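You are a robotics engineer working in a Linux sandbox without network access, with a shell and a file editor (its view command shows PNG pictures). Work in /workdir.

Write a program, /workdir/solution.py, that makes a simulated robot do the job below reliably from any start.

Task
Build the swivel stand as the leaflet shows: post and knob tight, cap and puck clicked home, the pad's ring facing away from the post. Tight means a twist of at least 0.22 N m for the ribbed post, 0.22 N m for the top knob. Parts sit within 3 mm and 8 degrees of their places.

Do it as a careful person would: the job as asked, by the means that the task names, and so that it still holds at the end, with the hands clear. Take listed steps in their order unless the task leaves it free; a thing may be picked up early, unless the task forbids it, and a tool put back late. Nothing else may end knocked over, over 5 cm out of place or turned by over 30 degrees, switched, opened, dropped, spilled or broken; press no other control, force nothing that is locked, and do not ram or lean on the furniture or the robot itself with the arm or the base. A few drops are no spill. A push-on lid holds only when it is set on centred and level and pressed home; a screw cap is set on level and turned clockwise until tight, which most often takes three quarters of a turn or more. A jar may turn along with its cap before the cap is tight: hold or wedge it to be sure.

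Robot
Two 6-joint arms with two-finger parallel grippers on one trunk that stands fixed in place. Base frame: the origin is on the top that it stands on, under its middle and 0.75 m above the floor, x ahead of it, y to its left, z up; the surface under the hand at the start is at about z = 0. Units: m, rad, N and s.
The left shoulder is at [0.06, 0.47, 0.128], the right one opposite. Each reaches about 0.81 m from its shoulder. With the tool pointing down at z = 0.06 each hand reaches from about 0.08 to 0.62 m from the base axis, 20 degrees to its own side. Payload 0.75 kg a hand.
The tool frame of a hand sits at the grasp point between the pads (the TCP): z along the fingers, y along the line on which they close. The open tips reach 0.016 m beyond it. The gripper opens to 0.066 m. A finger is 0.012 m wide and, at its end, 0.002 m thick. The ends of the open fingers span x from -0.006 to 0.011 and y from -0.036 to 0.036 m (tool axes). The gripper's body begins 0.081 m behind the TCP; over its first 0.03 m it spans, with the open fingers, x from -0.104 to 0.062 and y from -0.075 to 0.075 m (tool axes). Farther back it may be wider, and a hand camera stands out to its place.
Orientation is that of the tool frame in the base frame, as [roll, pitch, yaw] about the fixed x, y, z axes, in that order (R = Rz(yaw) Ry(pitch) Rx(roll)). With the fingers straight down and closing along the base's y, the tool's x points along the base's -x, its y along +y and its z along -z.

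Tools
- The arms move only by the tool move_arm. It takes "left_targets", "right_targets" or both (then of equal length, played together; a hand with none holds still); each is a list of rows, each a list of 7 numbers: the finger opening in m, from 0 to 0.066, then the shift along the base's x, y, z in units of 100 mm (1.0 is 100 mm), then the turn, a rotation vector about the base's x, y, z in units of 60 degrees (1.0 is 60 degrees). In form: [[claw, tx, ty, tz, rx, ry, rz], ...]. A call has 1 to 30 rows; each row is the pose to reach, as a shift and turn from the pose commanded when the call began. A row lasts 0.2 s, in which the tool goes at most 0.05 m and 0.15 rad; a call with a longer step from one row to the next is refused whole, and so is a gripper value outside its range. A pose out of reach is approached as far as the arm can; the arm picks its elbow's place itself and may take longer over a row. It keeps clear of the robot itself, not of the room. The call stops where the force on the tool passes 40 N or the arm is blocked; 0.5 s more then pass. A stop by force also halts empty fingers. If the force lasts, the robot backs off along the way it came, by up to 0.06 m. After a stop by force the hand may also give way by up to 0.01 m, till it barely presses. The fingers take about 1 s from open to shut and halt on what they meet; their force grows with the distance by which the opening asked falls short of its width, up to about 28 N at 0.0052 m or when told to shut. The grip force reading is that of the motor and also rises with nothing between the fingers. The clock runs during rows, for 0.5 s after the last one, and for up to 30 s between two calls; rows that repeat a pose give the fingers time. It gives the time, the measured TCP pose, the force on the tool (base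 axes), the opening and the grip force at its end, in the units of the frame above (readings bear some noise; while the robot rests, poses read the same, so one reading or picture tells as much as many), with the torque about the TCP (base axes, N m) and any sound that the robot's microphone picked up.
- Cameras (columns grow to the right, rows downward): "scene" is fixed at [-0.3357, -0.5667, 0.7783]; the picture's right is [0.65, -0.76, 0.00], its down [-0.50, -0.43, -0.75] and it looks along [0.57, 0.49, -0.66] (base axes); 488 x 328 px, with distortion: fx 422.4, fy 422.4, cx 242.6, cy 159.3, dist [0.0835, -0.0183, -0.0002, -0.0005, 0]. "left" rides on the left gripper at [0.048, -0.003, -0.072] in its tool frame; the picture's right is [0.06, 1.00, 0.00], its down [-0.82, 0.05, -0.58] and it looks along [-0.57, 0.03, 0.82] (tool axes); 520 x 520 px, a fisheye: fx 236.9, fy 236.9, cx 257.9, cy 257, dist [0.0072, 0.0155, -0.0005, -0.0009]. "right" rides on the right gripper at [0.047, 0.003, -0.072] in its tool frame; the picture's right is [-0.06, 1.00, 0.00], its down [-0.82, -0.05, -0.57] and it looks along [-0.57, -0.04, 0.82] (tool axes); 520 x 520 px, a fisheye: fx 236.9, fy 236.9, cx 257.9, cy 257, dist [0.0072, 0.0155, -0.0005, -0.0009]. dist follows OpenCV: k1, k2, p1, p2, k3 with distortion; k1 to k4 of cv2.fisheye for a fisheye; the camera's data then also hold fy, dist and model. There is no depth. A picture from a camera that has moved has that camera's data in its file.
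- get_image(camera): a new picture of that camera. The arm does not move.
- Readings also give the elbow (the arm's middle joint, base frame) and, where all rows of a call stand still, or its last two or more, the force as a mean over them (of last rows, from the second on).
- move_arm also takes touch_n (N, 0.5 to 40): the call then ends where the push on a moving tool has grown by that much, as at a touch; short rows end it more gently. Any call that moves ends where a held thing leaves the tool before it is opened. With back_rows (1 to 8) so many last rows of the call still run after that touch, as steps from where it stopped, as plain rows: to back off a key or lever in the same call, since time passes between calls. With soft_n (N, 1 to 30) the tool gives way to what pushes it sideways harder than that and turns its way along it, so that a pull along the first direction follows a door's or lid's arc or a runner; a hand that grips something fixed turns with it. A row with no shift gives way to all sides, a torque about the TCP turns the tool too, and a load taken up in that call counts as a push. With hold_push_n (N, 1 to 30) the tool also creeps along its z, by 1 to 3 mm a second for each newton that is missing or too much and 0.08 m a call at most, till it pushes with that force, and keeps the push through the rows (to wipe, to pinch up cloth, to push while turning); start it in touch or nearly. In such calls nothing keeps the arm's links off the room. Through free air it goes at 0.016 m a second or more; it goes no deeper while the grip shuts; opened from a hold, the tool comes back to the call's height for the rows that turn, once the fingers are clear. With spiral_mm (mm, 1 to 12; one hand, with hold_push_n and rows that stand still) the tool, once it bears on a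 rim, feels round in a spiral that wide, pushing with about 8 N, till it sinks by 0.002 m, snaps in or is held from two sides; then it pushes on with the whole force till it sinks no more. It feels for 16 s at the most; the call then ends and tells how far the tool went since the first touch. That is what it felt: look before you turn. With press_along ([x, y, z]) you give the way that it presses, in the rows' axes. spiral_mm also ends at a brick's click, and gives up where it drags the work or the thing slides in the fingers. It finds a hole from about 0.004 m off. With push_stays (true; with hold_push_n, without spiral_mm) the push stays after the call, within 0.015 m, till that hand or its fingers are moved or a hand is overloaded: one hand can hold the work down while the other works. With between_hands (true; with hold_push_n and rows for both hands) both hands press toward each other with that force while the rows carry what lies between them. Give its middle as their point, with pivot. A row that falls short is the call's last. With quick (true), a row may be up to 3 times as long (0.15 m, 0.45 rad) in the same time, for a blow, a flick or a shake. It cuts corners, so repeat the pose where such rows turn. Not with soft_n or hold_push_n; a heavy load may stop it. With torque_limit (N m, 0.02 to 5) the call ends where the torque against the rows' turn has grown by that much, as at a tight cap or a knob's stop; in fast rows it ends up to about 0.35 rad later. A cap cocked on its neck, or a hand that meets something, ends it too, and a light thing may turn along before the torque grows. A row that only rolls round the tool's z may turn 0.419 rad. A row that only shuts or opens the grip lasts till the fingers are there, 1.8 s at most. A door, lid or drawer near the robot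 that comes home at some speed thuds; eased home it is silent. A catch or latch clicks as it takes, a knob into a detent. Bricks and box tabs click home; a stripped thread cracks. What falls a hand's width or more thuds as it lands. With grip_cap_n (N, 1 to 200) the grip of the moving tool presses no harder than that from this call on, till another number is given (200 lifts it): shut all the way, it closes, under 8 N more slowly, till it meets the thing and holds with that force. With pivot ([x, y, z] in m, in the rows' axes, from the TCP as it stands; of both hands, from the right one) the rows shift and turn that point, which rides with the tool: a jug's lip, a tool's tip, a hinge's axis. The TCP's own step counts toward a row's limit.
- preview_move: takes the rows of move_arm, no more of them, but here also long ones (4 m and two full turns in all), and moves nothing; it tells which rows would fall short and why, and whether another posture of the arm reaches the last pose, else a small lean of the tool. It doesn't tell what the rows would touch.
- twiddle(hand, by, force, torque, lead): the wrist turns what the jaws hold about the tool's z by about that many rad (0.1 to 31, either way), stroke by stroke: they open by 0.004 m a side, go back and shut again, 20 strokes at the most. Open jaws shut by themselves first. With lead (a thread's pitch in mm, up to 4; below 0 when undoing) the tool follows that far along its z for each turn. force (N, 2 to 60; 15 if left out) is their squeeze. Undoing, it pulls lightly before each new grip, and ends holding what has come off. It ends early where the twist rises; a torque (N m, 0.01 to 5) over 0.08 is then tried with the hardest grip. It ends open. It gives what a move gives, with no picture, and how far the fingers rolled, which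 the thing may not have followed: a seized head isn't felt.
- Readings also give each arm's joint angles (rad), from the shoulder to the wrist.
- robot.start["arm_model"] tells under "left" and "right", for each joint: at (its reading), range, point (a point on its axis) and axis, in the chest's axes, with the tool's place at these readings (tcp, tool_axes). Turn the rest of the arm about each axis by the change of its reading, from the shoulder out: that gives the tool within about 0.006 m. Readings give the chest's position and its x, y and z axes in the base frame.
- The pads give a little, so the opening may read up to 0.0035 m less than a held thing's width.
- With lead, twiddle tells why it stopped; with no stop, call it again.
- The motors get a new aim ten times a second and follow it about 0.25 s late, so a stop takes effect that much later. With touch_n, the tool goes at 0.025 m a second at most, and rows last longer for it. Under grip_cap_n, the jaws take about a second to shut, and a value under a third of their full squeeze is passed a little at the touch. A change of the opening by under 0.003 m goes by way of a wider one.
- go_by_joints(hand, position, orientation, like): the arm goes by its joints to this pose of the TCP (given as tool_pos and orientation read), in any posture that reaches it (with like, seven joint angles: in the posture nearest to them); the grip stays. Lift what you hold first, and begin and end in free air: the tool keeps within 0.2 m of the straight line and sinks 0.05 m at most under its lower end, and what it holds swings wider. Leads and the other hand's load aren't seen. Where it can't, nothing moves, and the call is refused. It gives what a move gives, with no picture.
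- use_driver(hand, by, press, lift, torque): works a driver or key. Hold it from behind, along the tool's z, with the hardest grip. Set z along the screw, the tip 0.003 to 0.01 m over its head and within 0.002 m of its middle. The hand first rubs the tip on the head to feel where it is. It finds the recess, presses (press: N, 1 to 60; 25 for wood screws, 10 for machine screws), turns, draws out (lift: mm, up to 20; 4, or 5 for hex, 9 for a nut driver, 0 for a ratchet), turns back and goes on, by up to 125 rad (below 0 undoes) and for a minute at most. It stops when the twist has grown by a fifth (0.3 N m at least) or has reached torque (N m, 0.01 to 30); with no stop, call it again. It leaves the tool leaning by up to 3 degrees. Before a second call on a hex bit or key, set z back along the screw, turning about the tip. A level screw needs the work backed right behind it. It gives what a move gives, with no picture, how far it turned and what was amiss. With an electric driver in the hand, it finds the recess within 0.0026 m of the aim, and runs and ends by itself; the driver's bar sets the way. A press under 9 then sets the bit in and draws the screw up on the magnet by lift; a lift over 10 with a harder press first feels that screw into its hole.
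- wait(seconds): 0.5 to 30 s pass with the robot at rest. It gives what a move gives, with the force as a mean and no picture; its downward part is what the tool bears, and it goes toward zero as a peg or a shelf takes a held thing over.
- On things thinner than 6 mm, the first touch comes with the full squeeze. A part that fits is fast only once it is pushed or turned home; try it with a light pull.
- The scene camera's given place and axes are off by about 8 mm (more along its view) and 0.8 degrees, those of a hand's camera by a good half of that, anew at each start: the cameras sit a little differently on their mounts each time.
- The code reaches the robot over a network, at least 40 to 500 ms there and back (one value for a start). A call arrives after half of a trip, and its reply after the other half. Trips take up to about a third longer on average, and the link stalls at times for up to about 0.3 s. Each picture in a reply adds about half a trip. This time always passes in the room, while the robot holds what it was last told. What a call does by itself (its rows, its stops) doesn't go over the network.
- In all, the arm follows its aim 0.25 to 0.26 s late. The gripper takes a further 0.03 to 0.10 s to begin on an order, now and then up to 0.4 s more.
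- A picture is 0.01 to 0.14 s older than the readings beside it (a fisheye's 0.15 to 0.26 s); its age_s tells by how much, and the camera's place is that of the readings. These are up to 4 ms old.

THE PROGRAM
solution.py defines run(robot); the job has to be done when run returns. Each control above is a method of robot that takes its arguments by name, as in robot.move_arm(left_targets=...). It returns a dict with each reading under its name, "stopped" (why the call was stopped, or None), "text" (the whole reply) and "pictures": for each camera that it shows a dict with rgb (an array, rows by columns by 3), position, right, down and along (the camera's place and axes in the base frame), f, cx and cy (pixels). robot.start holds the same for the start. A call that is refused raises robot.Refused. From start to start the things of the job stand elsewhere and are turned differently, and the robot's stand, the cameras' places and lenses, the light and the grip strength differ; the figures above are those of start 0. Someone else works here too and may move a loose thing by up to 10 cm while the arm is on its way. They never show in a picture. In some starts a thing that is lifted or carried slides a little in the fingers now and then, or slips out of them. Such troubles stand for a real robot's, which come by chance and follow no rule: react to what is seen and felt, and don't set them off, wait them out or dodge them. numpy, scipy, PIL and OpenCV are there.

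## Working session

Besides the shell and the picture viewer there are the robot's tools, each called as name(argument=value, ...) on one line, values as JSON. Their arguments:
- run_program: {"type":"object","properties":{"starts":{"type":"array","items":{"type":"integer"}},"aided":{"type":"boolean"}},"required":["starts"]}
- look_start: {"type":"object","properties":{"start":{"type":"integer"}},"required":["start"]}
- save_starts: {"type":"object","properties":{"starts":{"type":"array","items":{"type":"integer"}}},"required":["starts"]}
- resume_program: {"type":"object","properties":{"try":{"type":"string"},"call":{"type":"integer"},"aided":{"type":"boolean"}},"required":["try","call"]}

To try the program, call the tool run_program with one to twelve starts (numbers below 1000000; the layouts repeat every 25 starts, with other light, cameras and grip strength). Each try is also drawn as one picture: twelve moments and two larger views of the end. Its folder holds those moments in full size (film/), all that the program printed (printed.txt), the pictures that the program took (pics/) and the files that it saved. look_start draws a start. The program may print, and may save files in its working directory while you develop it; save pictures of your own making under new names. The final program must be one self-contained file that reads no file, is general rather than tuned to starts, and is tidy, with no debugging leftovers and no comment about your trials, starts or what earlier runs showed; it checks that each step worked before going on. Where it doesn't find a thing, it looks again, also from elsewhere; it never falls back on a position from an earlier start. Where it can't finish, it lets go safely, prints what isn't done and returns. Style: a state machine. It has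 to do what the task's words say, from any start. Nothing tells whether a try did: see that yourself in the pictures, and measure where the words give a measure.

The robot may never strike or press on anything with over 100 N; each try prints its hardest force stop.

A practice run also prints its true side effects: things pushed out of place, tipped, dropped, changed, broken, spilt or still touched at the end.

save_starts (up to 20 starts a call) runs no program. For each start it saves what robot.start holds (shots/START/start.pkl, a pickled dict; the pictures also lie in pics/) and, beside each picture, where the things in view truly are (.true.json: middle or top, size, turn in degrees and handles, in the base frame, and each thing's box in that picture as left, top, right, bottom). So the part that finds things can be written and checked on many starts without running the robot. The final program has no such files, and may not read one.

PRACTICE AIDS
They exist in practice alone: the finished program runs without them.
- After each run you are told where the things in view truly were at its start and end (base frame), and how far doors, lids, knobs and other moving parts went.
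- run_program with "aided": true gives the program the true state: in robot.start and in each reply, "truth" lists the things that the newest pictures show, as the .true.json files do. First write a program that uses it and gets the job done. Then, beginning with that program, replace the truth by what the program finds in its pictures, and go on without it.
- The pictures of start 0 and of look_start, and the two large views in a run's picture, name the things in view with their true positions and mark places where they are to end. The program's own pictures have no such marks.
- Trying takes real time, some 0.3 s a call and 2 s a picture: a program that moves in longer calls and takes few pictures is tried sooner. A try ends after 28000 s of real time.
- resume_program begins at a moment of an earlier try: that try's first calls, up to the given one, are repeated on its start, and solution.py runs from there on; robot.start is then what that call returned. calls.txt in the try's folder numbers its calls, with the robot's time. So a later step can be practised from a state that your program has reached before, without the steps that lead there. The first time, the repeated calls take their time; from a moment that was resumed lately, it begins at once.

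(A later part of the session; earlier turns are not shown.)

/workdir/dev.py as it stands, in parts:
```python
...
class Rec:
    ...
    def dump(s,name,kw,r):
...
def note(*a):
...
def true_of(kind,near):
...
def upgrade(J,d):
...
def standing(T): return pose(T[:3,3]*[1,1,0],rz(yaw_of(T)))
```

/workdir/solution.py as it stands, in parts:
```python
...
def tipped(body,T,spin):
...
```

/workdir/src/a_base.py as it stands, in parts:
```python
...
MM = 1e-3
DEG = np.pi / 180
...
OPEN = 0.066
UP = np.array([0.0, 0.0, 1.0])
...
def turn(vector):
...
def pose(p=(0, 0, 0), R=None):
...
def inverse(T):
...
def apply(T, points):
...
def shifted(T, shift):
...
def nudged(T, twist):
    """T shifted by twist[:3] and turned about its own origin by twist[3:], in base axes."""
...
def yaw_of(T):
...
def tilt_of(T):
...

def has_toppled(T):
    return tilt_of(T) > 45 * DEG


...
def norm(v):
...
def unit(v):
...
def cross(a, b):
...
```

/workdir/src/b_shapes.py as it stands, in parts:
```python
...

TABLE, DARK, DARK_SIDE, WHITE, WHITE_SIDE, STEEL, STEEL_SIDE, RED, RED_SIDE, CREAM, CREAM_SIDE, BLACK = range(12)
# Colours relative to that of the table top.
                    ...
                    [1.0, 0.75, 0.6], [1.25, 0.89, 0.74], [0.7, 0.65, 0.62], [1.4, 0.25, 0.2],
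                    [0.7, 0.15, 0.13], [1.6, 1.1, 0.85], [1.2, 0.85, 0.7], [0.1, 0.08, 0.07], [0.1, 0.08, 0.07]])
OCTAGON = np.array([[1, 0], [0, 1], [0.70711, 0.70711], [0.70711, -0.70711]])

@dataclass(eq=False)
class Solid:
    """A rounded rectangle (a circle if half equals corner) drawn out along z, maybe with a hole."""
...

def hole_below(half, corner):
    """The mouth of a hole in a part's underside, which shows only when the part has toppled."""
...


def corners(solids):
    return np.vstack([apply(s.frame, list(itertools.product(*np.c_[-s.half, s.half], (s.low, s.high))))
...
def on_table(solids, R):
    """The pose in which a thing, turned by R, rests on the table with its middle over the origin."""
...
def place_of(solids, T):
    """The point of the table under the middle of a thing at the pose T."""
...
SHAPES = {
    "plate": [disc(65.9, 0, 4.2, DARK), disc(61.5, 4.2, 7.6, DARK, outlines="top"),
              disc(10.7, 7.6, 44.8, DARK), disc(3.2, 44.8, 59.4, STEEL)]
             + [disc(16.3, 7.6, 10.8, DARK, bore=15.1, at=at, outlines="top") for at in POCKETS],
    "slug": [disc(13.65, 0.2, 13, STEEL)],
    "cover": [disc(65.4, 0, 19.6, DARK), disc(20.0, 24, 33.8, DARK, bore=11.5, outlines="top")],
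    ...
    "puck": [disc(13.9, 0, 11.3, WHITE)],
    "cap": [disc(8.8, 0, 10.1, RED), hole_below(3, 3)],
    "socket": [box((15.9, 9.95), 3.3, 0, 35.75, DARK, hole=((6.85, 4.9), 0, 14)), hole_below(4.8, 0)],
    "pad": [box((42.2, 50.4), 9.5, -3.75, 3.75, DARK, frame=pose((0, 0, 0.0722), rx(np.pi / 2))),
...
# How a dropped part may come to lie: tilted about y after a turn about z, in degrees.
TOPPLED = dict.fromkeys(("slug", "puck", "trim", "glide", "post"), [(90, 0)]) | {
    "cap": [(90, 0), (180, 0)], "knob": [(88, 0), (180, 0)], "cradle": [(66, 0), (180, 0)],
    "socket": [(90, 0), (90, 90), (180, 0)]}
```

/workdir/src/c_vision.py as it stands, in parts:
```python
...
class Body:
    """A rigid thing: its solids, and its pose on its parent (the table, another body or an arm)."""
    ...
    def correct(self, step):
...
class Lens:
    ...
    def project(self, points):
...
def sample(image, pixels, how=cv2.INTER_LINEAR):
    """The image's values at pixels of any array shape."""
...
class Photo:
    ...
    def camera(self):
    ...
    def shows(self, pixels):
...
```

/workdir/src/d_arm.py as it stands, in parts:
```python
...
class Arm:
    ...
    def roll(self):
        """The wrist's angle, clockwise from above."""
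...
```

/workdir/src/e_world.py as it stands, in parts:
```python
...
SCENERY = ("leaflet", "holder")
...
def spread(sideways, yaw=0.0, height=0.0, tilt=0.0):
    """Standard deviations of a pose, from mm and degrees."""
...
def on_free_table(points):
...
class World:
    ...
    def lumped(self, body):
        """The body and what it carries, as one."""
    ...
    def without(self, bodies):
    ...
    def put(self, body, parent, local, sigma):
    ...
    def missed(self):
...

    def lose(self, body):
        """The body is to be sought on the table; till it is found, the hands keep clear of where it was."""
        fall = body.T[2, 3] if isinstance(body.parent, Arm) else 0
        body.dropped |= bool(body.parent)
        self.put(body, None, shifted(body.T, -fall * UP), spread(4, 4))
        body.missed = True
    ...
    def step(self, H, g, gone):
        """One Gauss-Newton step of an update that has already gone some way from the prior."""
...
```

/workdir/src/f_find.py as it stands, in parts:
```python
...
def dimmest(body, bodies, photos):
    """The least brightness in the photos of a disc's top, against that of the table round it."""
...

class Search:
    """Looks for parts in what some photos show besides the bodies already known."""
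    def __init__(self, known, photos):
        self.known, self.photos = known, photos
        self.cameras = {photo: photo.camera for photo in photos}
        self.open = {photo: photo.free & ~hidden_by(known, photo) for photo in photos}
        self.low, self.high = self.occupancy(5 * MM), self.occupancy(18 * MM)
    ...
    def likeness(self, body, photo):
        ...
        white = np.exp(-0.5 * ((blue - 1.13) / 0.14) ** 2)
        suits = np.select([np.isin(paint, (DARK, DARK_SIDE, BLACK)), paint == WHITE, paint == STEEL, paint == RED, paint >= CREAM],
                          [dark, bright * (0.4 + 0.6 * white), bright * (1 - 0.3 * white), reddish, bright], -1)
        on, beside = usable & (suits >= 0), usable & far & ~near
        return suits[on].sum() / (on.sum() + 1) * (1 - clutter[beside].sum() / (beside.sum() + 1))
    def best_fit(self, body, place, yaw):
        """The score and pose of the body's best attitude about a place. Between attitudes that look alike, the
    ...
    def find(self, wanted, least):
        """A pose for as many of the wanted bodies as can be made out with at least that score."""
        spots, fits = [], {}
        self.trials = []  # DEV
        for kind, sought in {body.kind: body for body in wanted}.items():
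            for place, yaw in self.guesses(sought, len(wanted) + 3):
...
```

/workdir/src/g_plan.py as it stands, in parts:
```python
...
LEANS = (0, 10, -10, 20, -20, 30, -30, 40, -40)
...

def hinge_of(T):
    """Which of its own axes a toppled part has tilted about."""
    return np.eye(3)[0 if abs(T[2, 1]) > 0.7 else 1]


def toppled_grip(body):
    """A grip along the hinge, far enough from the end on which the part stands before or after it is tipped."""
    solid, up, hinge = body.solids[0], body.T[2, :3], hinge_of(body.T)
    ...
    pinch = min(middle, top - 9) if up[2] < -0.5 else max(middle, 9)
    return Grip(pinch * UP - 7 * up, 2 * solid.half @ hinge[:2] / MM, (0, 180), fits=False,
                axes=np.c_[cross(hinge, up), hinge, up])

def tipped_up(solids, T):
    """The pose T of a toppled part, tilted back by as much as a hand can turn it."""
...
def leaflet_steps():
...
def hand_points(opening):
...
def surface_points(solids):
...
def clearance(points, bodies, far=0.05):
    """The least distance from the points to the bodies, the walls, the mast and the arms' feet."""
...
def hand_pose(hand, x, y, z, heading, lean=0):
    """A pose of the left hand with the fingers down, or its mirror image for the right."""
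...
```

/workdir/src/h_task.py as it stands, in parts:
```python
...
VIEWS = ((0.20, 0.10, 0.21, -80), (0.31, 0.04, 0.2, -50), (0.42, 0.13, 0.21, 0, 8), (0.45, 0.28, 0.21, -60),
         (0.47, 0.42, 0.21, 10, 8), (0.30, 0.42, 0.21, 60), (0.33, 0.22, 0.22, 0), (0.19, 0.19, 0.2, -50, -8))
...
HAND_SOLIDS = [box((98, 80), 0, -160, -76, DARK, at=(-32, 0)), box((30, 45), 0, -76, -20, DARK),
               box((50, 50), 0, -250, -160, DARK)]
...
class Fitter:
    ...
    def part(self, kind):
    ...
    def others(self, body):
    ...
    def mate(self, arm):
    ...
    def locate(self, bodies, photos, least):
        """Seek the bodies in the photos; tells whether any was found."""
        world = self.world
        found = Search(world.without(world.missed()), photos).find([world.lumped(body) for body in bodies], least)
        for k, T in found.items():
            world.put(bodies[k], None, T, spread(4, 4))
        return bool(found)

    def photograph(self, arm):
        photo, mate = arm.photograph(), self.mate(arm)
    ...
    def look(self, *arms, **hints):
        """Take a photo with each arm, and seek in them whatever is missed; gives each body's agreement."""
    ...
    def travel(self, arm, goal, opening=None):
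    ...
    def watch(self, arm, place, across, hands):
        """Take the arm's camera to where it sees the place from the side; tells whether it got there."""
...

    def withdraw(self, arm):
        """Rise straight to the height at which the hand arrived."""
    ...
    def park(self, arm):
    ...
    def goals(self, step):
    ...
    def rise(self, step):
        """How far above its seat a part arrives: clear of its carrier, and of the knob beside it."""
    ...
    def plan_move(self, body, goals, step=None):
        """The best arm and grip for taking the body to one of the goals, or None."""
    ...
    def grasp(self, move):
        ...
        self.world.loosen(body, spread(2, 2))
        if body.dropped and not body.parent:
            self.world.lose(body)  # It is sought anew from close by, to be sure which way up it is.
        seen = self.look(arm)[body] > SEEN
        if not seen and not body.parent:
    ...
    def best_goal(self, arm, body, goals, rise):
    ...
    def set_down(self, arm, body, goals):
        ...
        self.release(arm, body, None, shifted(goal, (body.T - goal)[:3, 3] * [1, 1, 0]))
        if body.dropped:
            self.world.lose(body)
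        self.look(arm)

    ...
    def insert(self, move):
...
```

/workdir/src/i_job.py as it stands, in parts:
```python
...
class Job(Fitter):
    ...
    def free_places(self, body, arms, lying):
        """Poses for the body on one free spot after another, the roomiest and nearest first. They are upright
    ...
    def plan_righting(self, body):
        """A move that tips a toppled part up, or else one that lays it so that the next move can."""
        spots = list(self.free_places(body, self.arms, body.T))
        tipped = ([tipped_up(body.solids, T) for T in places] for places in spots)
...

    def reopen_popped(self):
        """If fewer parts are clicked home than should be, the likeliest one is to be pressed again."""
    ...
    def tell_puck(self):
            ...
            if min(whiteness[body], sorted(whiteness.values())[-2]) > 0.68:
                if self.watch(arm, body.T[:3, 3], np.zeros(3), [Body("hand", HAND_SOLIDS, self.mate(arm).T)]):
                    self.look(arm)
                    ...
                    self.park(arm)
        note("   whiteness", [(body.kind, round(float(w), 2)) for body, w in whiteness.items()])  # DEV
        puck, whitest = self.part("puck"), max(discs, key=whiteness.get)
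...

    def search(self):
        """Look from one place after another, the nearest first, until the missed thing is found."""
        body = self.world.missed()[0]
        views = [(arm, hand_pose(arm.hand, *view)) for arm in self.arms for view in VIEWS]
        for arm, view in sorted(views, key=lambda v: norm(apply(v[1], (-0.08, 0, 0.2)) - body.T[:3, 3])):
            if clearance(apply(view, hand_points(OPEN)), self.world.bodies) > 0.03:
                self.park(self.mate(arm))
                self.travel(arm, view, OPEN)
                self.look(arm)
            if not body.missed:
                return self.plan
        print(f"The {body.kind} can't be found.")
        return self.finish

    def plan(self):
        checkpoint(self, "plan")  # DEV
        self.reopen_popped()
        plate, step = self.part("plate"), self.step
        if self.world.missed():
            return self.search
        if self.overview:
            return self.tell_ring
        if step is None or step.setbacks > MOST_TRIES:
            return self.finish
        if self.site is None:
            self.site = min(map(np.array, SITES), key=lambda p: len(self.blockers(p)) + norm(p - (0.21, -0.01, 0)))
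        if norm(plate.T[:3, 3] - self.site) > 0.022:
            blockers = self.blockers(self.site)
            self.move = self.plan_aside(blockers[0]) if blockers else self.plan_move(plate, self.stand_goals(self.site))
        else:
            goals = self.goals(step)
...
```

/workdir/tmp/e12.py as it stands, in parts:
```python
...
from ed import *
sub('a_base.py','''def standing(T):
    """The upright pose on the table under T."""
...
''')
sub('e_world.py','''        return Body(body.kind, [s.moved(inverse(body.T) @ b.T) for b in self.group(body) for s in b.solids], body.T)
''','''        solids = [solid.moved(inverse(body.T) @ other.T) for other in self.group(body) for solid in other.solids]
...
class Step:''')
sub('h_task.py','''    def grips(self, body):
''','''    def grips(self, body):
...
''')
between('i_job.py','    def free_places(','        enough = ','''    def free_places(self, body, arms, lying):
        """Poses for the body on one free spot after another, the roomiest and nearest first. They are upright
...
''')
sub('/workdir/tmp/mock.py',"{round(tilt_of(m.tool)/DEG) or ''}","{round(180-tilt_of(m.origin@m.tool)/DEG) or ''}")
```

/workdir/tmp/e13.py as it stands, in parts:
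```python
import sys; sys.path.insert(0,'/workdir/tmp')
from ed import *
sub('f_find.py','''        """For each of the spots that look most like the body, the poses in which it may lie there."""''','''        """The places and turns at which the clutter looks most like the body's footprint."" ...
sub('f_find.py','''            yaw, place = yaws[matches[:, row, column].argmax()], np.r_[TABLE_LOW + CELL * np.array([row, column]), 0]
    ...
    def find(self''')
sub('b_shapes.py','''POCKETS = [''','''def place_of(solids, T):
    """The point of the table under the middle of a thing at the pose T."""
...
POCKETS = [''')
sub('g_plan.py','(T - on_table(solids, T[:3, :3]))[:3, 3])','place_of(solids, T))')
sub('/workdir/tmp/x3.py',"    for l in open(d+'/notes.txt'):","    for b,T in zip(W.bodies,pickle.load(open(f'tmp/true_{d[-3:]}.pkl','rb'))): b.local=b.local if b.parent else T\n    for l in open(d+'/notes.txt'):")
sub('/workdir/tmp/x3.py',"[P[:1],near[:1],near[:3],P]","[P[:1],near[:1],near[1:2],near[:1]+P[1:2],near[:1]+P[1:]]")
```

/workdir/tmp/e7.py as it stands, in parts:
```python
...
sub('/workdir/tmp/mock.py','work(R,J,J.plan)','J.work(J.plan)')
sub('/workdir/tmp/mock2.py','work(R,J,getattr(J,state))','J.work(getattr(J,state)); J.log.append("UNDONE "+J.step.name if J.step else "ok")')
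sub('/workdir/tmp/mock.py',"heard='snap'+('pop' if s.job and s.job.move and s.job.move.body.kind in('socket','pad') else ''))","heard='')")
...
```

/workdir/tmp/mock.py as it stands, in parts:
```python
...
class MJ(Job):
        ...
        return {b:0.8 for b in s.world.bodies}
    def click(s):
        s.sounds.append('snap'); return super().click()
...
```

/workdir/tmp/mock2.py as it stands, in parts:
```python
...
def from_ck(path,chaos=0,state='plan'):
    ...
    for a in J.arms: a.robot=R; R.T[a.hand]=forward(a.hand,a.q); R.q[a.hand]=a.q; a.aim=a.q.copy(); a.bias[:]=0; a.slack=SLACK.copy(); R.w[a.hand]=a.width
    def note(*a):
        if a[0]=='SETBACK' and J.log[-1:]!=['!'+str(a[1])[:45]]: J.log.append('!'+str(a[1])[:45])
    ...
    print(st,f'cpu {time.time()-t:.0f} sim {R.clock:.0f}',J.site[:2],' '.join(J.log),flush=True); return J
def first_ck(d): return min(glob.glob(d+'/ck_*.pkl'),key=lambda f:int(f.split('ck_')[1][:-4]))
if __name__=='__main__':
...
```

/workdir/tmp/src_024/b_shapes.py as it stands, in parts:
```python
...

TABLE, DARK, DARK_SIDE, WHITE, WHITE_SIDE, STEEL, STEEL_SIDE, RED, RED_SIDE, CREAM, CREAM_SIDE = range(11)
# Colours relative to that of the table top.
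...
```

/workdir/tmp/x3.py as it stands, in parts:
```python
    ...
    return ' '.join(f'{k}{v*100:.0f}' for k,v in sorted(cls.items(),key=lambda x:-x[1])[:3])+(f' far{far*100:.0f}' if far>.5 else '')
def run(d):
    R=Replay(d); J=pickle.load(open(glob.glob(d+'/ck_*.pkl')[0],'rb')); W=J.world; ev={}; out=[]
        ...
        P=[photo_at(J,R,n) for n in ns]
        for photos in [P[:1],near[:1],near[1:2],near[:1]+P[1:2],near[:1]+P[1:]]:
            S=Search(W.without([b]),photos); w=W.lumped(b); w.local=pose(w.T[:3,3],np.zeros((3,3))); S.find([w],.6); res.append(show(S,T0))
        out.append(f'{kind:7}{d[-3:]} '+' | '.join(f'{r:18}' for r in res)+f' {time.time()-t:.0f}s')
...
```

```bash
cd /workdir && export OPENBLAS_NUM_THREADS=1 && cat > tmp/e14.py <<'E'
import sys; sys.path.insert(0,'/workdir/tmp')
from ed import *
sub('b_shapes.py','''TOPPLED = dict.fromkeys(("slug", "puck", "trim", "glide", "post"), [(90, 0)]) | {
    "cap": [(90, 0), (180, 0)], "knob": [(88, 0), (180, 0)], "cradle": [(66, 0), (180, 0)],
    "socket": [(90, 0), (90, 90), (180, 0)]}
''','''TOPPLED = {"slug": [(90, 0)], "puck": [(90, 0)], "post": [(90, 0)], "cap": [(90, 0), (180, 0)],
           "knob": [(88, 0), (180, 0)], "cradle": [(66, 0), (180, 0)], "socket": [(90, 0), (90, 90), (180, 0)]}
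''')
sub('e_world.py','''        body.dropped |= bool(body.parent)
''','''        if body.kind in TOPPLED and (body.parent or is_tilted(body.T)):
            body.dropped = True
''')
sub('a_base.py','''def has_toppled(''','''def is_tilted(T):
    return tilt_of(T) > 5 * DEG


def has_toppled(''')
between('f_find.py','        suits = np.select(','        on, beside','''        black = np.clip((0.45 - red) / 0.15, 0, 1)
        looks = {DARK: dark, DARK_SIDE: dark, WHITE: bright * (0.4 + 0.6 * white), STEEL: bright * (1 - 0.3 * white),
                 RED: reddish, RED_SIDE: reddish * (1 - black), CREAM: bright, CREAM_SIDE: bright, BLACK: black}
        suits = np.select([paint == kind for kind in looks], list(looks.values()), -1)
''')
sub('h_task.py','''        if body.dropped and not body.parent:
            self.world.lose(body)  # It is sought anew from close by, to be sure which way up it is.
''','')
sub('h_task.py','''        if body.dropped:
            self.world.lose(body)
''','''        if is_tilted(goal):
            self.world.lose(body)  # It goes on to tip or roll.
''')
sub('h_task.py','''        for k, T in found.items():
            world.put(bodies[k], None, T, spread(4, 4))
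        return bool(found)
''','''        for k, T in found.items():
            if clearance(apply(T, surface_points(bodies[k].solids)), known) > -8 * MM or bodies[k].kind in SCENERY:
                world.put(bodies[k], None, T, spread(4, 4))
        return not all(body.missed for body in bodies)
''')
sub('h_task.py','''        world = self.world
        found = Search(world.without(world.missed()), photos).find(''','''        world, known = self.world, self.world.without(self.world.missed())
        found = Search(known, photos).find(''')
sub('h_task.py','''    def withdraw(''','''    def side_photos(self, arm, body, across=(0, 0, 0)):
        """A photo of the body from the side, or none if the arm can't get there."""
        if not self.watch(arm, body.T[:3, 3], across, [Body("hand", HAND_SOLIDS, self.mate(arm).T)]):
            return []
        self.look(arm)
        photo = self.photograph(arm)
        self.park(arm)
        return [photo]

    def withdraw(''')
between('i_job.py','                if self.watch(arm, body.T[:3, 3], np.zeros(3)','        note("   whiteness"','''                whiteness[body] = min(whiteness[body], dimmest(body, world.bodies, self.side_photos(arm, body)))
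''')
between('i_job.py','    def search(self):','    def plan(self)','''    def search(self):
        """Look from one place after another, the nearest first, until the missed thing is found. If it shows
        plainly in none of the photos, the best match in all of them will do."""
        body, photos = self.world.missed()[0], []
        views = [(arm, hand_pose(arm.hand, *view)) for arm in self.arms for view in VIEWS]
        for arm, view in sorted(views, key=lambda v: norm(apply(v[1], (-0.08, 0, 0.2)) - body.T[:3, 3])):
            if body.missed and clearance(apply(view, hand_points(OPEN)), self.world.bodies) > 0.03:
                self.park(self.mate(arm))
                self.travel(arm, view, OPEN)
                self.look(arm)
                photos += self.clues[-1:]
        if not body.missed or self.locate([body], photos, 0.55):
            return self.plan
        print(f"The {body.kind} can't be found.")
        return self.finish

    def inspect(self):
        """Look at a dropped part from the side as well, to be sure which way up it lies."""
        body, photos = self.world.dropped()[0], self.clues
        across = 3 * cross(body.T[:3, 2], UP)
        for arm in self.arms:
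            self.park(self.mate(arm))
            photos = photos + self.side_photos(arm, body, across)
        T = Search(self.others(body), photos).best_fit(body, place_of(body.solids, body.T), 0)[1]
        self.world.put(body, None, T, spread(3, 4))
        note("   inspected", body.kind, tilt_of(T) / DEG, T[:3, 2], place_of(body.solids, T) * 1e3, true_of(body.kind, T[:3, 3]))  # DEV
        body.dropped = False
        return self.plan

''')
sub('i_job.py','''        if self.overview:
''','''        if self.world.dropped():
            return self.inspect
        if self.overview:
''')
sub('e_world.py','''    def lose(self''','''    def dropped(self):
        return [body for body in self.bodies if body.dropped]

    def lose(self''')
sub('f_find.py','''        spots, fits = [], {}
        self.trials = []  # DEV
''','''        spots, fits = [], {}
''')
sub('f_find.py','''        self.known, self.photos = known, photos
''','''        self.known, self.photos = known, photos
        self.trials = []  # DEV
''')
sub('/workdir/tmp/x3.py',"S.find([w],.6);","S.find([w],.6) if len(photos)==1 else S.best_fit(w,place_of(b.solids,T0)+[.003,.002,0],0);")
sub('/workdir/tmp/x3.py',"near[:1]+P[1:2],","near[:1]+P[1:2],near[:1]+P[-1:],")
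E
python tmp/e14.py; time python tmp/x3.py cap,slug,knob,socket
```

```text
cap    101 L73 U72 R69        | R90 L78 U72        | L89 U84 x80        | R84 L79 x66        | R83 L78 U65        | R81 L78 x65        3s
cap    102 L88 R80 x67        | R90 L86 U76        | R92 L92 U81        | R87 L87 x75        | L87 R87 x70        | L88 R87 x70        3s
knob   101 R74 D72 L70 far58  | L92 R88 D86 far52  | L93 R88 D78        | L86 R83 D74        | L90 R80 D74        | L88 R80 D70        4s
knob   102                    | L93 R90 D73        | L92 R91 D78 far89  | L88 R85 D73        | L87 R86 x67        | L84 R83 D70        3s
knob   104                    | L90 R90 D74 far92  | R81 L76 D66 far66  | L87 R82 x69        | L89 R80 D66        | L82 R79 D65        3s
slug   101                    | L80 R78 x55        | R71 L71 x53        | R84 L83 x51        | L83 R82 x46        | R84 L83 x47        3s
slug   102                    | L87 R87 x63 far54  |  far61             | R87 L86 x59        | L82 R81 x52        | R81 L81 x46        3s
slug   104 R52 L52 x45        | L69 R68 x47        | R59 L59 x53 far62  | R65 L64 x48        | L64 R63 x51        | R63 L62 x46        3s
socket 101 L96 R95 x62 far59  | R100 L100 Ln91 far94 | L99 R96 x93 far88  | L99 R98 x70        | L95 R94 x76        | R88 L87 x68        10s
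socket 104 L96 R95 U64 far65  | L100 R100 Rn93 far56 | L100 R99 Ln90 far86 | L98 R98 x76        | L100 R99 x71       | L99 R98 x71        11s
real	0m27.642s
user	0m47.215s
sys	0m0.578s
```

```bash
cd /workdir && export OPENBLAS_NUM_THREADS=1 && cat > tmp/e15.py <<'E'
import sys; sys.path.insert(0,'/workdir/tmp')
from ed import *
between('b_shapes.py','def hole_below(','def corners(','')
sub('b_shapes.py',', BLACK = range(12)',' = range(11)')
sub('b_shapes.py',', [0.1, 0.08, 0.07], [0.1, 0.08, 0.07]])','])')
sub('b_shapes.py',', hole_below(3, 3)','')
sub('b_shapes.py',', hole_below(4.8, 0)','')
between('b_shapes.py','TOPPLED = ',None,'''TOPPLED = {"slug": [(90, 0)], "puck": [(90, 0)], "post": [(90, 0)], "cap": [(90, 0)], "socket": [(90, 0), (90, 90)],
           "knob": [(88, 0), (180, 0)], "cradle": [(66, 0), (180, 0)]}
# Parts whose ends have the same outline; only the underside has a hole that is wider than this (mm, along y).
HOLE_WIDTHS = {"cap": 2.5, "knob": 2.5, "socket": 7}
''')
between('f_find.py','        black = np.clip','        suits = np.select(','''        looks = {DARK: dark, DARK_SIDE: dark, WHITE: bright * (0.4 + 0.6 * white), STEEL: bright * (1 - 0.3 * white),
                 RED: reddish, CREAM: bright, CREAM_SIDE: bright}
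''')
sub('f_find.py','''class Search:''','''def hole_is_below(body, photos):
    """Whether the part's underside is the end that it is taken to be; near and square views count most."""
    spots, votes = np.mgrid[-6:6.1:0.5, -6:6.1:0.5, :1].T[0] * MM, 0
    for photo in photos:
        eye = apply(inverse(body.T), photo.camera[:3, 3])
        end = body.corners[:, 2].max() if eye[2] > 0 else 0
        pixels = photo.lens.project(apply(inverse(photo.camera) @ body.T, spots + end * UP))
        levels = sample(photo.colour, pixels).sum(2)
        width = 0.5 * (levels.min(1) < 0.55 * np.percentile(levels, 80)).sum()
        weight = (eye[2] / (eye @ eye)) ** 2 * photo.shows(pixels).all()
        note("      hole", "top" if end else "foot", width, weight)  # DEV
        votes += weight if (width > HOLE_WIDTHS[body.kind]) == (eye[2] < 0) else -weight
    return votes >= 0


class Search:''')
sub('i_job.py','''        T = Search(self.others(body), photos).best_fit(body, place_of(body.solids, body.T), 0)[1]
        self.world.put(body, None, T, spread(3, 4))
''','''        body.local = T = Search(self.others(body), photos).best_fit(body, place_of(body.solids, body.T), 0)[1]
        if body.kind in HOLE_WIDTHS and not hole_is_below(body, photos):
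            T = tipped(body.solids, T, np.pi)
        self.world.put(body, None, T, spread(3, 4))
''')
between('g_plan.py','def tipped_up(','@dataclass(eq=False)\nclass Step','''def tipped(solids, T, angle):
    """The pose T of a part on the table, tilted back about its hinge."""
    return shifted(on_table(solids, T[:3, :3] @ turn(-angle * hinge_of(T))), place_of(solids, T))


''')
between('i_job.py','        spots = list(self.free_places(','    def reopen_popped','''        spots, angle = list(self.free_places(body, self.arms, body.T)), min(tilt_of(body.T), 2 * max(LEANS) * DEG)
        direct = ([tipped(body.solids, T, angle) for T in places] for places in spots)
        handy = ([T for T in places if self.plan_move(replace(body, local=T), [tipped(body.solids, T, angle)])]
                 for places in spots)
        return next(filter(None, (self.plan_move(body, goals) for goals in itertools.chain(direct, handy))), None)

''')
between('g_plan.py','def hinge_of(','def toppled_grip','''def hinge_of(T):
    """The axis, of a part's own, about which it has tilted."""
    lean = cross(T[2, :3], UP)
    return unit(lean) if norm(lean) > 0.1 else np.array([0.0, 1.0, 0.0])


''')
sub('g_plan.py','2 * solid.half @ hinge[:2] / MM','2 * norm(solid.half * hinge[:2]) / MM')
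sub('/workdir/tmp/x3.py',"res.append(show(S,T0))","res.append(show(S,T0) if len(photos)==1 else ends(S,photos,T0))")
sub('/workdir/tmp/x3.py',"def run(d):","""def ends(S,photos,T0):
    b=max(S.trials,key=lambda x:x[0])[1]; L=[]
    if b.kind not in HOLE_WIDTHS: return show(S,T0)
    dev.note=lambda *a: L.append(f'{a[1][0]}{a[2]}/{a[3]:.0f}'); ok=hole_is_below(b,photos); dev.note=lambda *a: None
    return ('ok' if ok==(b.T[:3,2]@T0[:3,2]>0) else 'BAD')+('+' if ok else '-')+' '.join(L)
def run(d):""")
sub('/workdir/tmp/x3.py',"[P[:1],near[:1],near[1:2],","[near[:1]+P[:1],")
E
python tmp/e15.py; time python tmp/x3.py cap,knob,socket; python - <<'E'
from dev import *
for t,s in ((90,0),(90,90),(66,0),(180,0),(0,0)):
    T=pose(R=rz(1)@ry(t*DEG)@rz(s*DEG)); print(t,s,hinge_of(T),tilt_of(tipped(SHAPES['socket'],T,min(t,80)*DEG))/DEG,tilt_of(tipped(SHAPES['socket'],tipped(SHAPES['socket'],T,np.pi),80*DEG))/DEG)
E
```

```text
cap    101 ok-f0.0/0 f0.0/0   | ok-f0.0/0 f0.0/36  | ok-f0.0/0 t6.5/9   | ok+t0.0/0 t0.0/34 f7.0/9 2s
cap    102 ok-t6.5/1 f0.0/64  | ok+f0.0/1 f7.0/25  | ok-t2.5/1 f0.0/32  | ok-t0.0/1 t7.0/23 f0.0/32 2s
knob   101 ok+t0.0/1 t0.0/4   | ok+t0.0/1 t0.0/25  | ok+t0.0/1 f9.5/29  | ok+t0.0/1 t0.0/25 f9.5/29 2s
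knob   102 ok-f0.0/0 f0.0/46  | ok+t0.0/1 t0.0/12  | ok+t0.0/1 t0.0/31  | ok+t0.0/1 t0.0/12 t0.0/31 2s
knob   104 ok+f0.0/0 t0.0/50  | ok+f0.0/0 t0.0/15  | ok+f0.0/0 f9.0/28  | ok+f0.0/0 t0.0/15 f9.5/27 2s
socket 101 BAD+t0.0/0 f7.5/64 | ok-t0.0/0 f7.0/41  | ok+t0.0/0 f9.0/10  | BAD+t0.0/0 f7.5/41 t9.0/8 5s
socket 104 ok-f0.0/0 f7.0/57  | ok-f0.0/0 f6.0/20  | ok+t0.0/0 f10.0/22 | ok+t0.0/0 t6.0/17 f10.0/22 5s
90 0 [ 0.  1. -0.] 10.000000000000012 10.000000000000012
90 90 [ 1.  0. -0.] 10.000000000000012 10.000000000000012
66 0 [ 0.  1. -0.] 8.537736462515939e-07 34.00000000000001
180 0 [0. 1. 0.] 100.0 80.0
0 0 [0. 1. 0.] 0.0 100.00000000000001
real	0m11.920s
user	0m20.890s
sys	0m0.429s
```

```bash
cd /workdir && export OPENBLAS_NUM_THREADS=1 && python - <<'E'
import sys; sys.path.insert(0,'/workdir/tmp')
from ed import *
sub('b_shapes.py','{"cap": 2.5, "knob": 2.5, "socket": 7}','{"cap": 3.2, "socket": 8.2}')
sub('/workdir/tmp/mock.py',"    def click(s):","""    def inspect(s):
        b=s.world.dropped()[0]; t=tilt_of(b.T); b.local=tipped(b.solids,b.T,t-np.pi/2) if t>1.7 else b.T if t>1 else standing(b.T); b.dropped=False; s.photograph=lambda a: None
        for a in s.arms: s.park(s.mate(a)); s.side_photos(a,b,3*cross(b.T[:3,2],UP))
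        return s.plan
    def locate(s,bodies,*a):
        bodies[0].missed=False; return True
    def click(s):""")
sub('/workdir/tmp/mock2.py',"    def note(*a):","""    for k in os.environ.get('TIP','').split():
        b=J.part(k); t,sp=TOPPLED[k][R.rng.integers(len(TOPPLED[k]))]; b.local=shifted(on_table(b.solids,rz(R.rng.uniform(0,7))@ry(t*DEG)@rz(sp*DEG)),b.T[:3,3]); J.log.append(f'{k}={t}')
    def note(*a):""")
sub('/workdir/tmp/mock2.py',"<90","<120")
E
(TIP="slug post knob cradle puck cap socket" python tmp/mock2.py runs/023_start10[0-2] > tmp/m1.txt 2>&1 &  TIP="slug post knob cradle puck cap socket" python tmp/mock2.py runs/023_start12[1-3] > tmp/m2.txt 2>&1; wait); cat tmp/m1.txt tmp/m2.txt
```

```text
100 cpu 42 sim 1637 [ 0.18 -0.01] slug=90 post=90 knob=88 cradle=66 puck=90 cap=90 socket=90 glide>:r socket>:r plate>:l slug:l slug:l slug>:r30 slug:l slug:l cover:l trim:r post>:l post>:l30 post:l glide:r collar:r glide:r knob>:r knob>:r30 knob:r cradle>:r10 cradle:r link:r puck>:l20 puck>:l30 puck:l cap>:r20 cap>:r40 cap:r socket>:r socket>:r30 socket:r cap:r pad:r cap:r30 ok
101 cpu 53 sim 1648 [ 0.26 -0.02] slug=90 post=90 knob=88 cradle=66 puck=90 cap=90 socket=90 puck>:l plate>:l slug:l slug:l slug:l slug>:l slug>:l30 slug:l10 cover:l trim:l post>:l40 post:l glide:r collar:r glide:r knob>:r10 knob>:r40 knob:r cradle>:r40 (blind) cradle>:r10 cradle:r10 (blind) link>:r link:r puck>:l puck>:l30 puck:l cap>:r cap>:r40 cap:r socket>:r socket>:r40 socket:r cap:r pad:r cap:r30 ok
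102 cpu 38 sim 1443 [ 0.24 -0.01] slug=90 post=90 knob=88 cradle=180 puck=90 cap=90 socket=90 glide>:r plate>:r slug:l slug:l slug>:l30 slug:l slug:l cover:l20 trim:r post>:l post>:l30 post:l glide:r collar:r10 glide:r knob>:r30 knob:r cradle>:r20 cradle>:r40 cradle:r10 link:r puck>:r30 (blind) puck:r10 (blind) cap>:r30 cap:r socket>:r40 socket:r cap:r pad:r cap:r30 ok
121 cpu 31 sim 1350 [ 0.21 -0.01] slug=90 post=90 knob=88 cradle=180 puck=90 cap=90 socket=90 slug:r slug:l slug:r slug>:l30 slug:l cover:l trim:l post>:l30 post:l glide:r collar:r glide:r knob>:l40 knob:l cradle>:r cradle>:r40 cradle:r10 link>:r10 link:r puck>:r30 puck:r10 cap>:r30 cap:r socket>:r30 (blind) socket:r cap:r pad:r cap:r30 ok
122 cpu 36 sim 1496 [ 0.21 -0.01] slug=90 post=90 knob=180 cradle=66 puck=90 cap=90 socket=90 link>:r slug>:l knob>:r plate>:l slug:l slug:l slug>:l slug>:l30 slug:l slug:l cover:l trim:l post>:l30 post:l glide:l collar:r glide:r knob>:r knob>:r40 knob:r cradle>:r (blind) cradle>:r20 cradle:r10 link:r10 puck>:r40 puck:r10 cap>:r30 cap:r socket>:r30 socket:r cap:r pad:r cap:r30 ok
123 cpu 30 sim 1393 [0.18 0.01] slug=90 post=90 knob=88 cradle=66 puck=90 cap=90 socket=90 slug>:r slug>:l plate>:l10 slug:l slug:l slug>:r slug>:r30 slug:r slug:l cover:l trim:l post>:l30 post:l glide:r collar:r glide:r10 knob>:l40 knob:l cradle>:r20 cradle:r10 link:r puck>:r40 puck:r10 cap>:r40 cap:r socket>:r30 (blind) socket:r cap:r pad:r cap:r30 ok
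```

```bash
cd /workdir && export OPENBLAS_NUM_THREADS=1 && cat tmp/s6.py | head -30; python build.py && grep -n "DEV\|note(" solution.py
```

```text
import sys; sys.path.insert(0,'/workdir')
from dev import *
import dev,json,resource
dev.checkpoint=lambda *a: None
def survey(d):
    R=Replay(d); J=Job(R); calls=iter([(k,kw['camera']) for k,n,kw,r in R.L if n=='get_image'])
    def travel(arm,goal,opening=None):
        k,h=next(calls); R.n=k-1; assert h==arm.hand; arm.read(R.L[k-1][3])
    J.travel=travel; J.park=lambda a: None; t=time.time(); J.survey(); del J.travel,J.park
    return J,R,time.time()-t
if __name__=='__main__':
  for d in sys.argv[1:]:
    J,R,t=survey('runs/'+d); B=truth_bodies(sum((r.get('truth') or [] for k,n,kw,r in R.L[:R.n+1]),[]))
    print(d,f'{t:.0f}s',resource.getrusage(0).ru_maxrss//1000,'MB',' '.join(f"{b.kind}{'?' if b.missed else ''}:{min([norm((b.T-c.T)[:2,3]) for c in B if c.kind==b.kind],default=0)*1e3:.0f}" for b in J.world.bodies),'holder',round(yaw_of(J.part('holder').T)/DEG),'pad',round(yaw_of(J.part('pad').T)/DEG),[round(yaw_of(c.T)/DEG) for c in B if c.kind=='pad'][:1])
lines 2221 long 17 used once ['RED_SIDE', 'WHITE_SIDE', 'run']
```

```bash
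cd /workdir && export OPENBLAS_NUM_THREADS=1 && (python tmp/s6.py $(cd runs; ls -d 023_start10* 023_start118) > tmp/m1.txt 2>&1 & python tmp/s6.py $(cd runs; ls -d 023_start12* 023_start119) > tmp/m2.txt 2>&1; wait); cat tmp/m1.txt tmp/m2.txt | grep -a "^023" | sed 's/[a-z]*:[0-3] //g'
```

```text
023_start100 24s 403 MB plate:6 cover:9 collar:5 link:4 slug:6 slug:6 slug:7 slug:5 trim:4 glide:4 glide:4 knob:4 post:5 socket:4 holder -89 pad -89 [-90]
023_start101 25s 656 MB plate:8 cover:9 collar:8 link:6 slug:8 slug:7 slug:8 slug:7 trim:8 glide:7 glide:8 knob:8 post:7 cradle:7 socket:7 pad:7 holder -90 pad -90 [-90]
023_start102 30s 714 MB plate:7 cover:11 collar:7 link:4 slug:11 slug:8 slug:7 slug:12 trim:6 glide:5 glide:6 knob:4 post:9 cradle:4 socket:7 pad:5 holder -89 pad -89 [-90]
023_start103 29s 720 MB holder -90 pad -90 [-90]
023_start104 30s 728 MB link:4 glide:4 cap:5 cradle:4 pad:5 holder -90 pad -90 [-90]
023_start118 31s 733 MB plate:5 collar:5 link:8 slug:4 slug:5 slug:4 slug:5 glide:8 glide:7 knob:5 post:4 cradle:7 socket:7 pad:8 holder -90 pad -89 [-90]
023_start119 24s 341 MB collar:5 link:5 glide:4 cradle:4 socket:5 pad:5 holder -90 pad -90 [-90]
023_start120 25s 482 MB holder -90 pad -90 [-90]
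023_start121 31s 623 MB cover:5 collar:6 slug:4 slug:4 slug:4 slug:101 glide:4 glide:5 knob:4 post:4 socket:4 pad:4 holder -90 pad -90 [-90]
023_start122 32s 707 MB plate:4 cover:4 collar:6 slug:4 slug:4 trim:4 glide:4 cap:5 post:5 cradle:5 socket:4 pad:5 holder -90 pad -90 [-90]
023_start123 33s 734 MB plate:4 cover:5 slug:4 slug:195 slug:4 trim:4 glide:4 knob:4 post:4 socket:4 holder -90 pad -90 [-90]
023_start124 32s 761 MB collar:4 holder -90 pad -90 [-90]
```

run_program(starts=[131,132])

```text
start 131: the program ran to its end; ended at 1547 s after 966 calls; force stops 0; side effects: none; picture: runs/025_start131/film.png
truly, at the start (base frame, m): round base plate middle [0.307, 0.028, 0.03], turned -90.0 degrees; steel slug middle [0.282, -0.138, 0.007], turned 121.0 degrees; steel slug middle [0.099, 0.256, 0.007], turned -59.0 degrees; steel slug middle [0.183, -0.037, 0.007], turned -35.0 degrees; steel slug middle [0.139, 0.039, 0.007], turned -130.0 degrees; base cover middle [0.384, 0.414, 0.017], turned 128.0 degrees; silver trim ring middle [0.281, 0.205, 0.004], turned -149.0 degrees; white glide ring middle [0.369, -0.172, 0.004], turned 118.0 degrees; white glide ring middle [0.229, -0.378, 0.004], turned 100.0 degrees; two armed collar middle [0.051, -0.113, 0.017], turned -6.0 degrees; pinned link middle [0.303, -0.312, 0.014], turned 178.0 degrees; pad socket middle [0.353, -0.241, 0.018], turned -14.0 degrees; ring marked pad middle [0.405, -0.343, 0.069], turned -90.0 degrees; watch cradle middle [0.523, -0.256, 0.013], turned 143.0 degrees; ribbed post middle [0.372, 0.142, 0.043], turned -117.0 degrees; top knob middle [0.125, -0.244, 0.01], turned 123.0 degrees
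truly, at the end (base frame, m): round base plate middle [0.224, -0.012, 0.03], turned -108.0 degrees; base cover middle [0.224, -0.012, 0.022], turned 67.0 degrees; silver trim ring middle [0.224, -0.013, 0.043], turned -150.0 degrees; white glide ring middle [0.224, -0.012, 0.117], turned 139.0 degrees; two armed collar middle [0.24, -0.011, 0.112], turned -6.0 degrees; pinned link middle [0.22, -0.048, 0.118], turned -6.0 degrees; pad socket middle [0.175, -0.043, 0.137], turned 174.0 degrees; ring marked pad middle [0.174, -0.043, 0.196], turned -6.0 degrees; watch cradle middle [0.264, 0.026, 0.118], turned -176.0 degrees; ribbed post middle [0.224, -0.012, 0.09], turned -162.0 degrees; top knob middle [0.224, -0.012, 0.131], turned 106.0 degrees; red pin cap middle [0.264, -0.053, 0.127], turned -111.0 degrees; white watch puck middle [0.264, 0.026, 0.132], turned 9.0 degrees; spare link middle [0.32, -0.785, 0.008], turned 4.0 degrees; lead hank middle [0.461, -0.78, 0.011], turned -5.0 degrees
The stand is built.

start 132: the program ran to its end; ended at 1362 s after 1011 calls; force stops 0; side effects: none; picture: runs/025_start132/film.png
truly, at the start (base frame, m): round base plate middle [0.278, -0.009, 0.03], turned 1.0 degrees; steel slug middle [0.431, 0.141, 0.007], turned 48.0 degrees; steel slug middle [0.475, 0.273, 0.007], turned -172.0 degrees; steel slug middle [0.4, -0.054, 0.007], turned -65.0 degrees; steel slug middle [0.174, 0.15, 0.007], turned 23.0 degrees; base cover middle [0.251, 0.406, 0.017], turned -160.0 degrees; silver trim ring middle [0.43, 0.075, 0.004], turned 179.0 degrees; white glide ring middle [0.085, 0.024, 0.004], turned -43.0 degrees; white glide ring middle [0.26, 0.15, 0.004], turned -60.0 degrees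; two armed collar middle [0.154, -0.35, 0.017], turned -2.0 degrees; pinned link middle [0.35, -0.285, 0.014], turned -89.0 degrees; pad socket middle [0.24, -0.123, 0.018], turned -74.0 degrees; ring marked pad middle [0.405, -0.343, 0.069], turned -90.0 degrees; watch cradle middle [0.275, -0.207, 0.013], turned 33.0 degrees; ribbed post middle [0.385, 0.239, 0.043], turned -96.0 degrees; top knob middle [0.346, -0.142, 0.01], turned -66.0 degrees
truly, at the end (base frame, m): round base plate middle [0.204, -0.011, 0.03], turned -3.0 degrees; base cover middle [0.204, -0.012, 0.022], turned 141.0 degrees; silver trim ring middle [0.204, -0.011, 0.043], turned -175.0 degrees; white glide ring middle [0.204, -0.012, 0.091], turned -94.0 degrees; white glide ring middle [0.204, -0.011, 0.117], turned -81.0 degrees; two armed collar middle [0.219, -0.015, 0.112], turned -25.0 degrees; pinned link middle [0.35, -0.285, 0.014], turned -89.0 degrees; pad socket middle [0.259, -0.259, 0.018], turned -135.0 degrees; ring marked pad middle [0.405, -0.343, 0.069], turned -90.0 degrees; watch cradle middle [0.254, 0.012, 0.118], turned 47.0 degrees; ribbed post middle [0.204, -0.011, 0.09], turned -157.0 degrees; top knob middle [0.204, -0.011, 0.131], turned -66.0 degrees; red pin cap middle [0.428, -0.235, 0.006], turned 3.0 degrees; white watch puck middle [0.247, -0.381, 0.006], turned -160.0 degrees; spare link middle [0.32, -0.785, 0.008], turned 4.0 degrees; lead hank middle [0.461, -0.78, 0.011], turned -5.0 degrees
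No way is found to go on with the link.
Not done: link, puck, cap, socket, pad.
```

View /workdir/runs/025_start132/film.png

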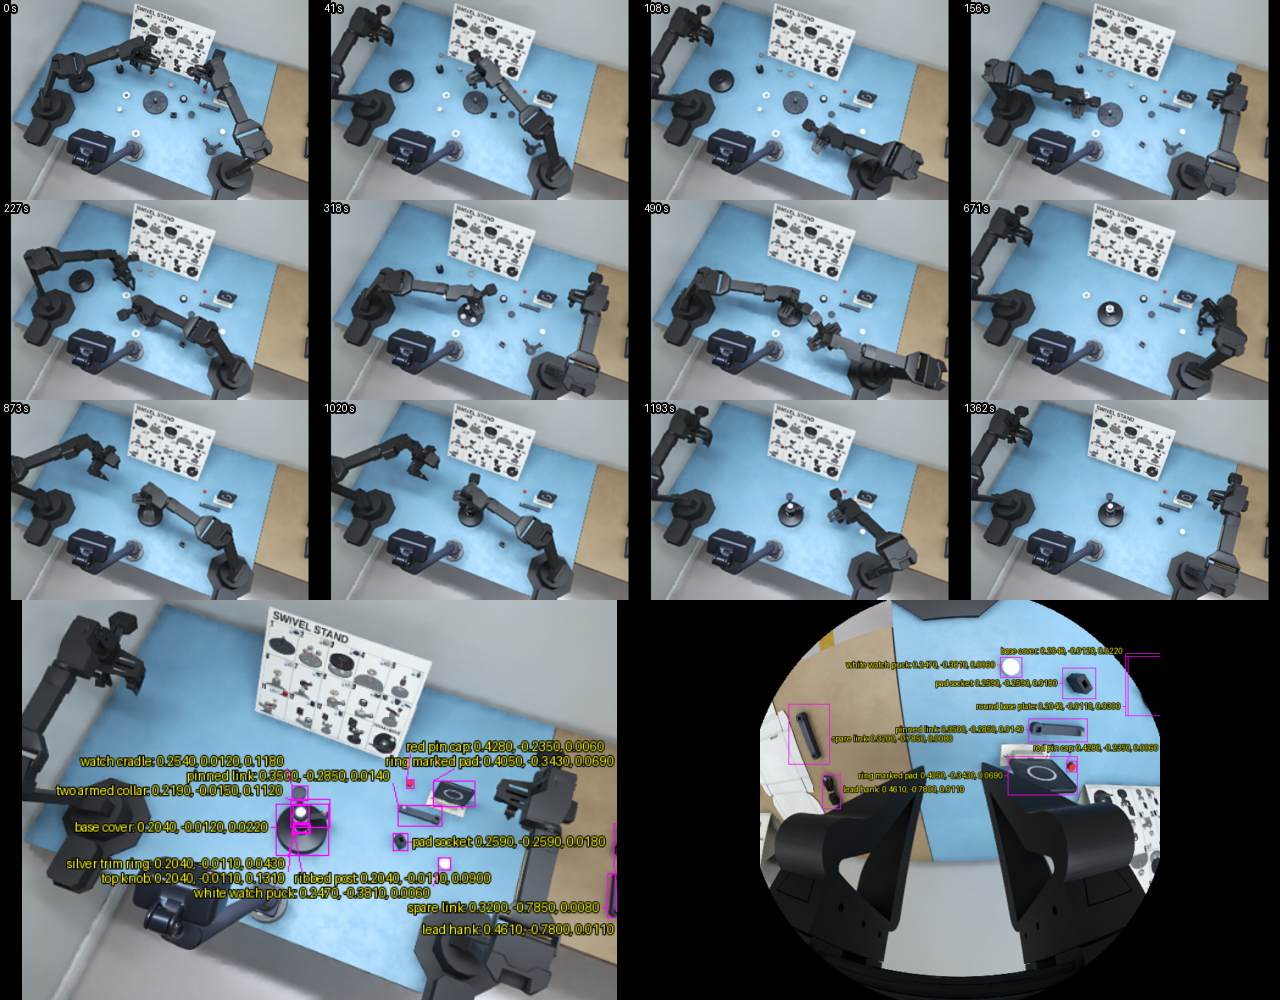

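```bash
cd /workdir && export OPENBLAS_NUM_THREADS=1; cat runs/025_start132/printed.txt; grep -a "pick\|SETBACK" runs/021_start7/notes.txt | cut -c1-90 | tail -14; python tmp/mock2.py runs/021_start7
```

```text
No way is found to go on with the link.
Not done: link, puck, cap, socket, pad.
[838] pick puck right lean 0.0 width 0.026 off [ 1.17  0.58  2.14  0.09  5.28 -2.19]
[846] SETBACK the right arm stopped in row 3 (right hand): the force on the tool passed it
[852] SETBACK the stand is not where it was
[855] SETBACK the puck can't be brought to its place as it is held
[856] SETBACK the right arm stopped in row 6 (right hand): the force on the tool passed it
[859] SETBACK it found no way there; nothing moved
[862] SETBACK it found no way there; nothing moved
[864] SETBACK the right arm stopped in row 6 (right hand): the force on the tool passed it
[866] SETBACK the right arm stopped in row 4 (right hand): the force on the tool passed it
[868] SETBACK the right arm stopped in row 3 (right hand): the force on the tool passed it
[870] SETBACK the right arm stopped in row 3 (right hand): the force on the tool passed it
[872] SETBACK the right arm stopped in row 3 (right hand): the force on the tool passed it
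[874] SETBACK the right arm stopped in row 3 (right hand): the force on the tool passed it
[874] SETBACK it found no way there; nothing moved
7 cpu 24 sim 1008 [ 0.21 -0.01] socket>:r plate>:l slug:l slug:r slug:l slug:l10 cover:l trim:l post:l glide:r20 collar>:r20 collar:r glide:l knob:r cradle:r10 link>:r20 link:r puck:r (blind) cap:r10 socket:r cap:r pad:r cap:r30 ok
```

```bash
cd /workdir && export OPENBLAS_NUM_THREADS=1 && cat > tmp/mc.py <<'E'
# planning-only Monte Carlo
import sys; sys.path.insert(0,'/workdir/tmp')
from mock2 import *
from multiprocessing import Pool
CK={}
for d in sorted(glob.glob('/workdir/runs/02[123]_*')):
    if glob.glob(d+'/ck_*.pkl'): CK[int(d.split('start')[1])%25]=first_ck(d)
def fresh(seed):
    path=CK[seed%25]; J=pickle.load(open(path,'rb')); upgrade(J,path.split('/')[-2]); J.clues=[]; J.steps=leaflet_steps(); J.site=None; rng=np.random.default_rng(seed)
    for b in J.world.bodies:
        b.solids=SHAPES[b.kind]; b.missed=False; b.__dict__.pop('corners',None)
        if not b.parent: b.local=nudged(b.local,rng.normal(size=6)*spread(2.5,1.5))
    for a in J.arms: a.correct(rng.normal(size=18)*ARM_PRIOR*.7)
    return J,rng
def shove(J,b,rng):
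    old=b.local; L=J.world.lumped(b)
    for _ in range(30):
        b.local=shifted(old,rz(rng.uniform(0,7))[:,0]*rng.uniform(.03,.1)); p=place_of(L.solids,b.local)
        if clearance(apply(b.T,surface_points(L.solids)),J.others(b))>.018 and min(norm(p[:2]-s[:2]) for s in SHOULDER.values())<.54 and on_free_table(p): return True
    b.local=old
def trial(seed):
    J,rng=fresh(seed); log=[]; dev.note=lambda *a: None; dev.print=lambda *a: None; P=float(os.environ.get('P',.1))
    while True:
        if J.plan()==J.finish: break
        m=J.move; b=m.body
        if rng.uniform()<P:
            t=J.part('plate') if rng.uniform()<.3 or b.parent else b
            if shove(J,t,rng): log.append(f'<{t.kind}>'); continue
        log.append(b.kind+('' if m.step else '>')); origin=b.T
        J.world.put(b,m.arm,inverse(m.tool),spread(1)); m.arm.width=m.grip.width*MM
        try: goal=J.best_goal(m.arm,b,m.goals,J.rise(m.step) if m.step else HOVER)
        except Setback: log.append('!goal'); goal=m.goals[0]
        if m.step:
            c=J.part(m.step.carrier); seat=inverse(c.T)@goal; J.world.put(b,c,pose(seat[:3,3]) if b.kind=='socket' else seat,spread(1)); m.step.done=True
            if m.step.fixing=='clicks': J.sounds.append('snap')
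            if m.step.frail: J.sounds.append('pop')
            if b.kind=='knob': c=J.part('collar'); c.local=c.local@pose(R=rz(rng.normal()*.1))
        else: J.world.put(b,None,nudged(goal,rng.normal(size=6)*spread(2,1.5)),spread(1))
    if J.step:
        pickle.dump(J,open(f'/workdir/tmp/mc_{seed}.pkl','wb')); b=J.step.body
        print(seed,seed%25,J.step.name,J.step.moves,b and (b.T[:2,3].round(2),round(yaw_of(b.T)/DEG)),J.site[:2],' '.join(log[-5:]),flush=True)
    return len(log),bool(J.step)
if __name__=='__main__':
    O=np.array(Pool(2).map(trial,list(eval(sys.argv[1])),1)); print('moves',O[:,0].mean(),'failed',O[:,1].sum(),'of',len(O))
E
time python tmp/mc.py "range(200)"
```

```text
157 7 collar 15 (array([ 0.14, -0.36]), 1) [ 0.21 -0.02] cradle> <cradle> cradle> cradle> cradle>
moves 24.825 failed 1 of 200
real	7m30.582s
user	14m47.287s
sys	0m0.236s
```

```bash
cd /workdir && tail -75 runs/025_start132/calls.txt | cut -c1-90 | awk 'NR<22 || NR>66'; ls runs/025_start132/ runs/025_start132/pics | head -20; ls runs/025_start132/pics | tail -3
```

```text
937 1261.4 s move_arm
938 1262.8 s move_arm
939 1265.0 s move_arm
940 1266.3 s move_arm
941 1268.5 s move_arm
942 1268.5 s get_image
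943 1271.0 s move_arm
944 1271.1 s get_image
945 1273.0 s move_arm
946 1274.1 s move_arm
947 1275.3 s move_arm
948 1277.3 s move_arm
949 1277.3 s get_image
950 1279.1 s move_arm
951 1279.1 s get_image
952 1281.2 s move_arm
953 1282.5 s move_arm
954 1283.9 s move_arm
955 1286.2 s move_arm
956 1287.9 s move_arm
957 1289.3 s move_arm
1003 1349.7 s get_image
1004 1352.2 s move_arm
1005 1352.3 s get_image
1006 1354.2 s move_arm
1007 1355.3 s move_arm
1008 1356.5 s move_arm
1009 1358.5 s move_arm
1010 1358.5 s get_image
1011 1362.1 s move_arm
runs/025_start132/:
calls.txt
film
film.png
pics
printed.txt
solution.py

runs/025_start132/pics:
000_left.json
000_left.png
000_right.json
000_right.png
000_scene.json
000_scene.png
006_left.json
006_left.png
008_left.json
008_left.png
011_left.json
992_right.png
998_right.json
998_right.png
```

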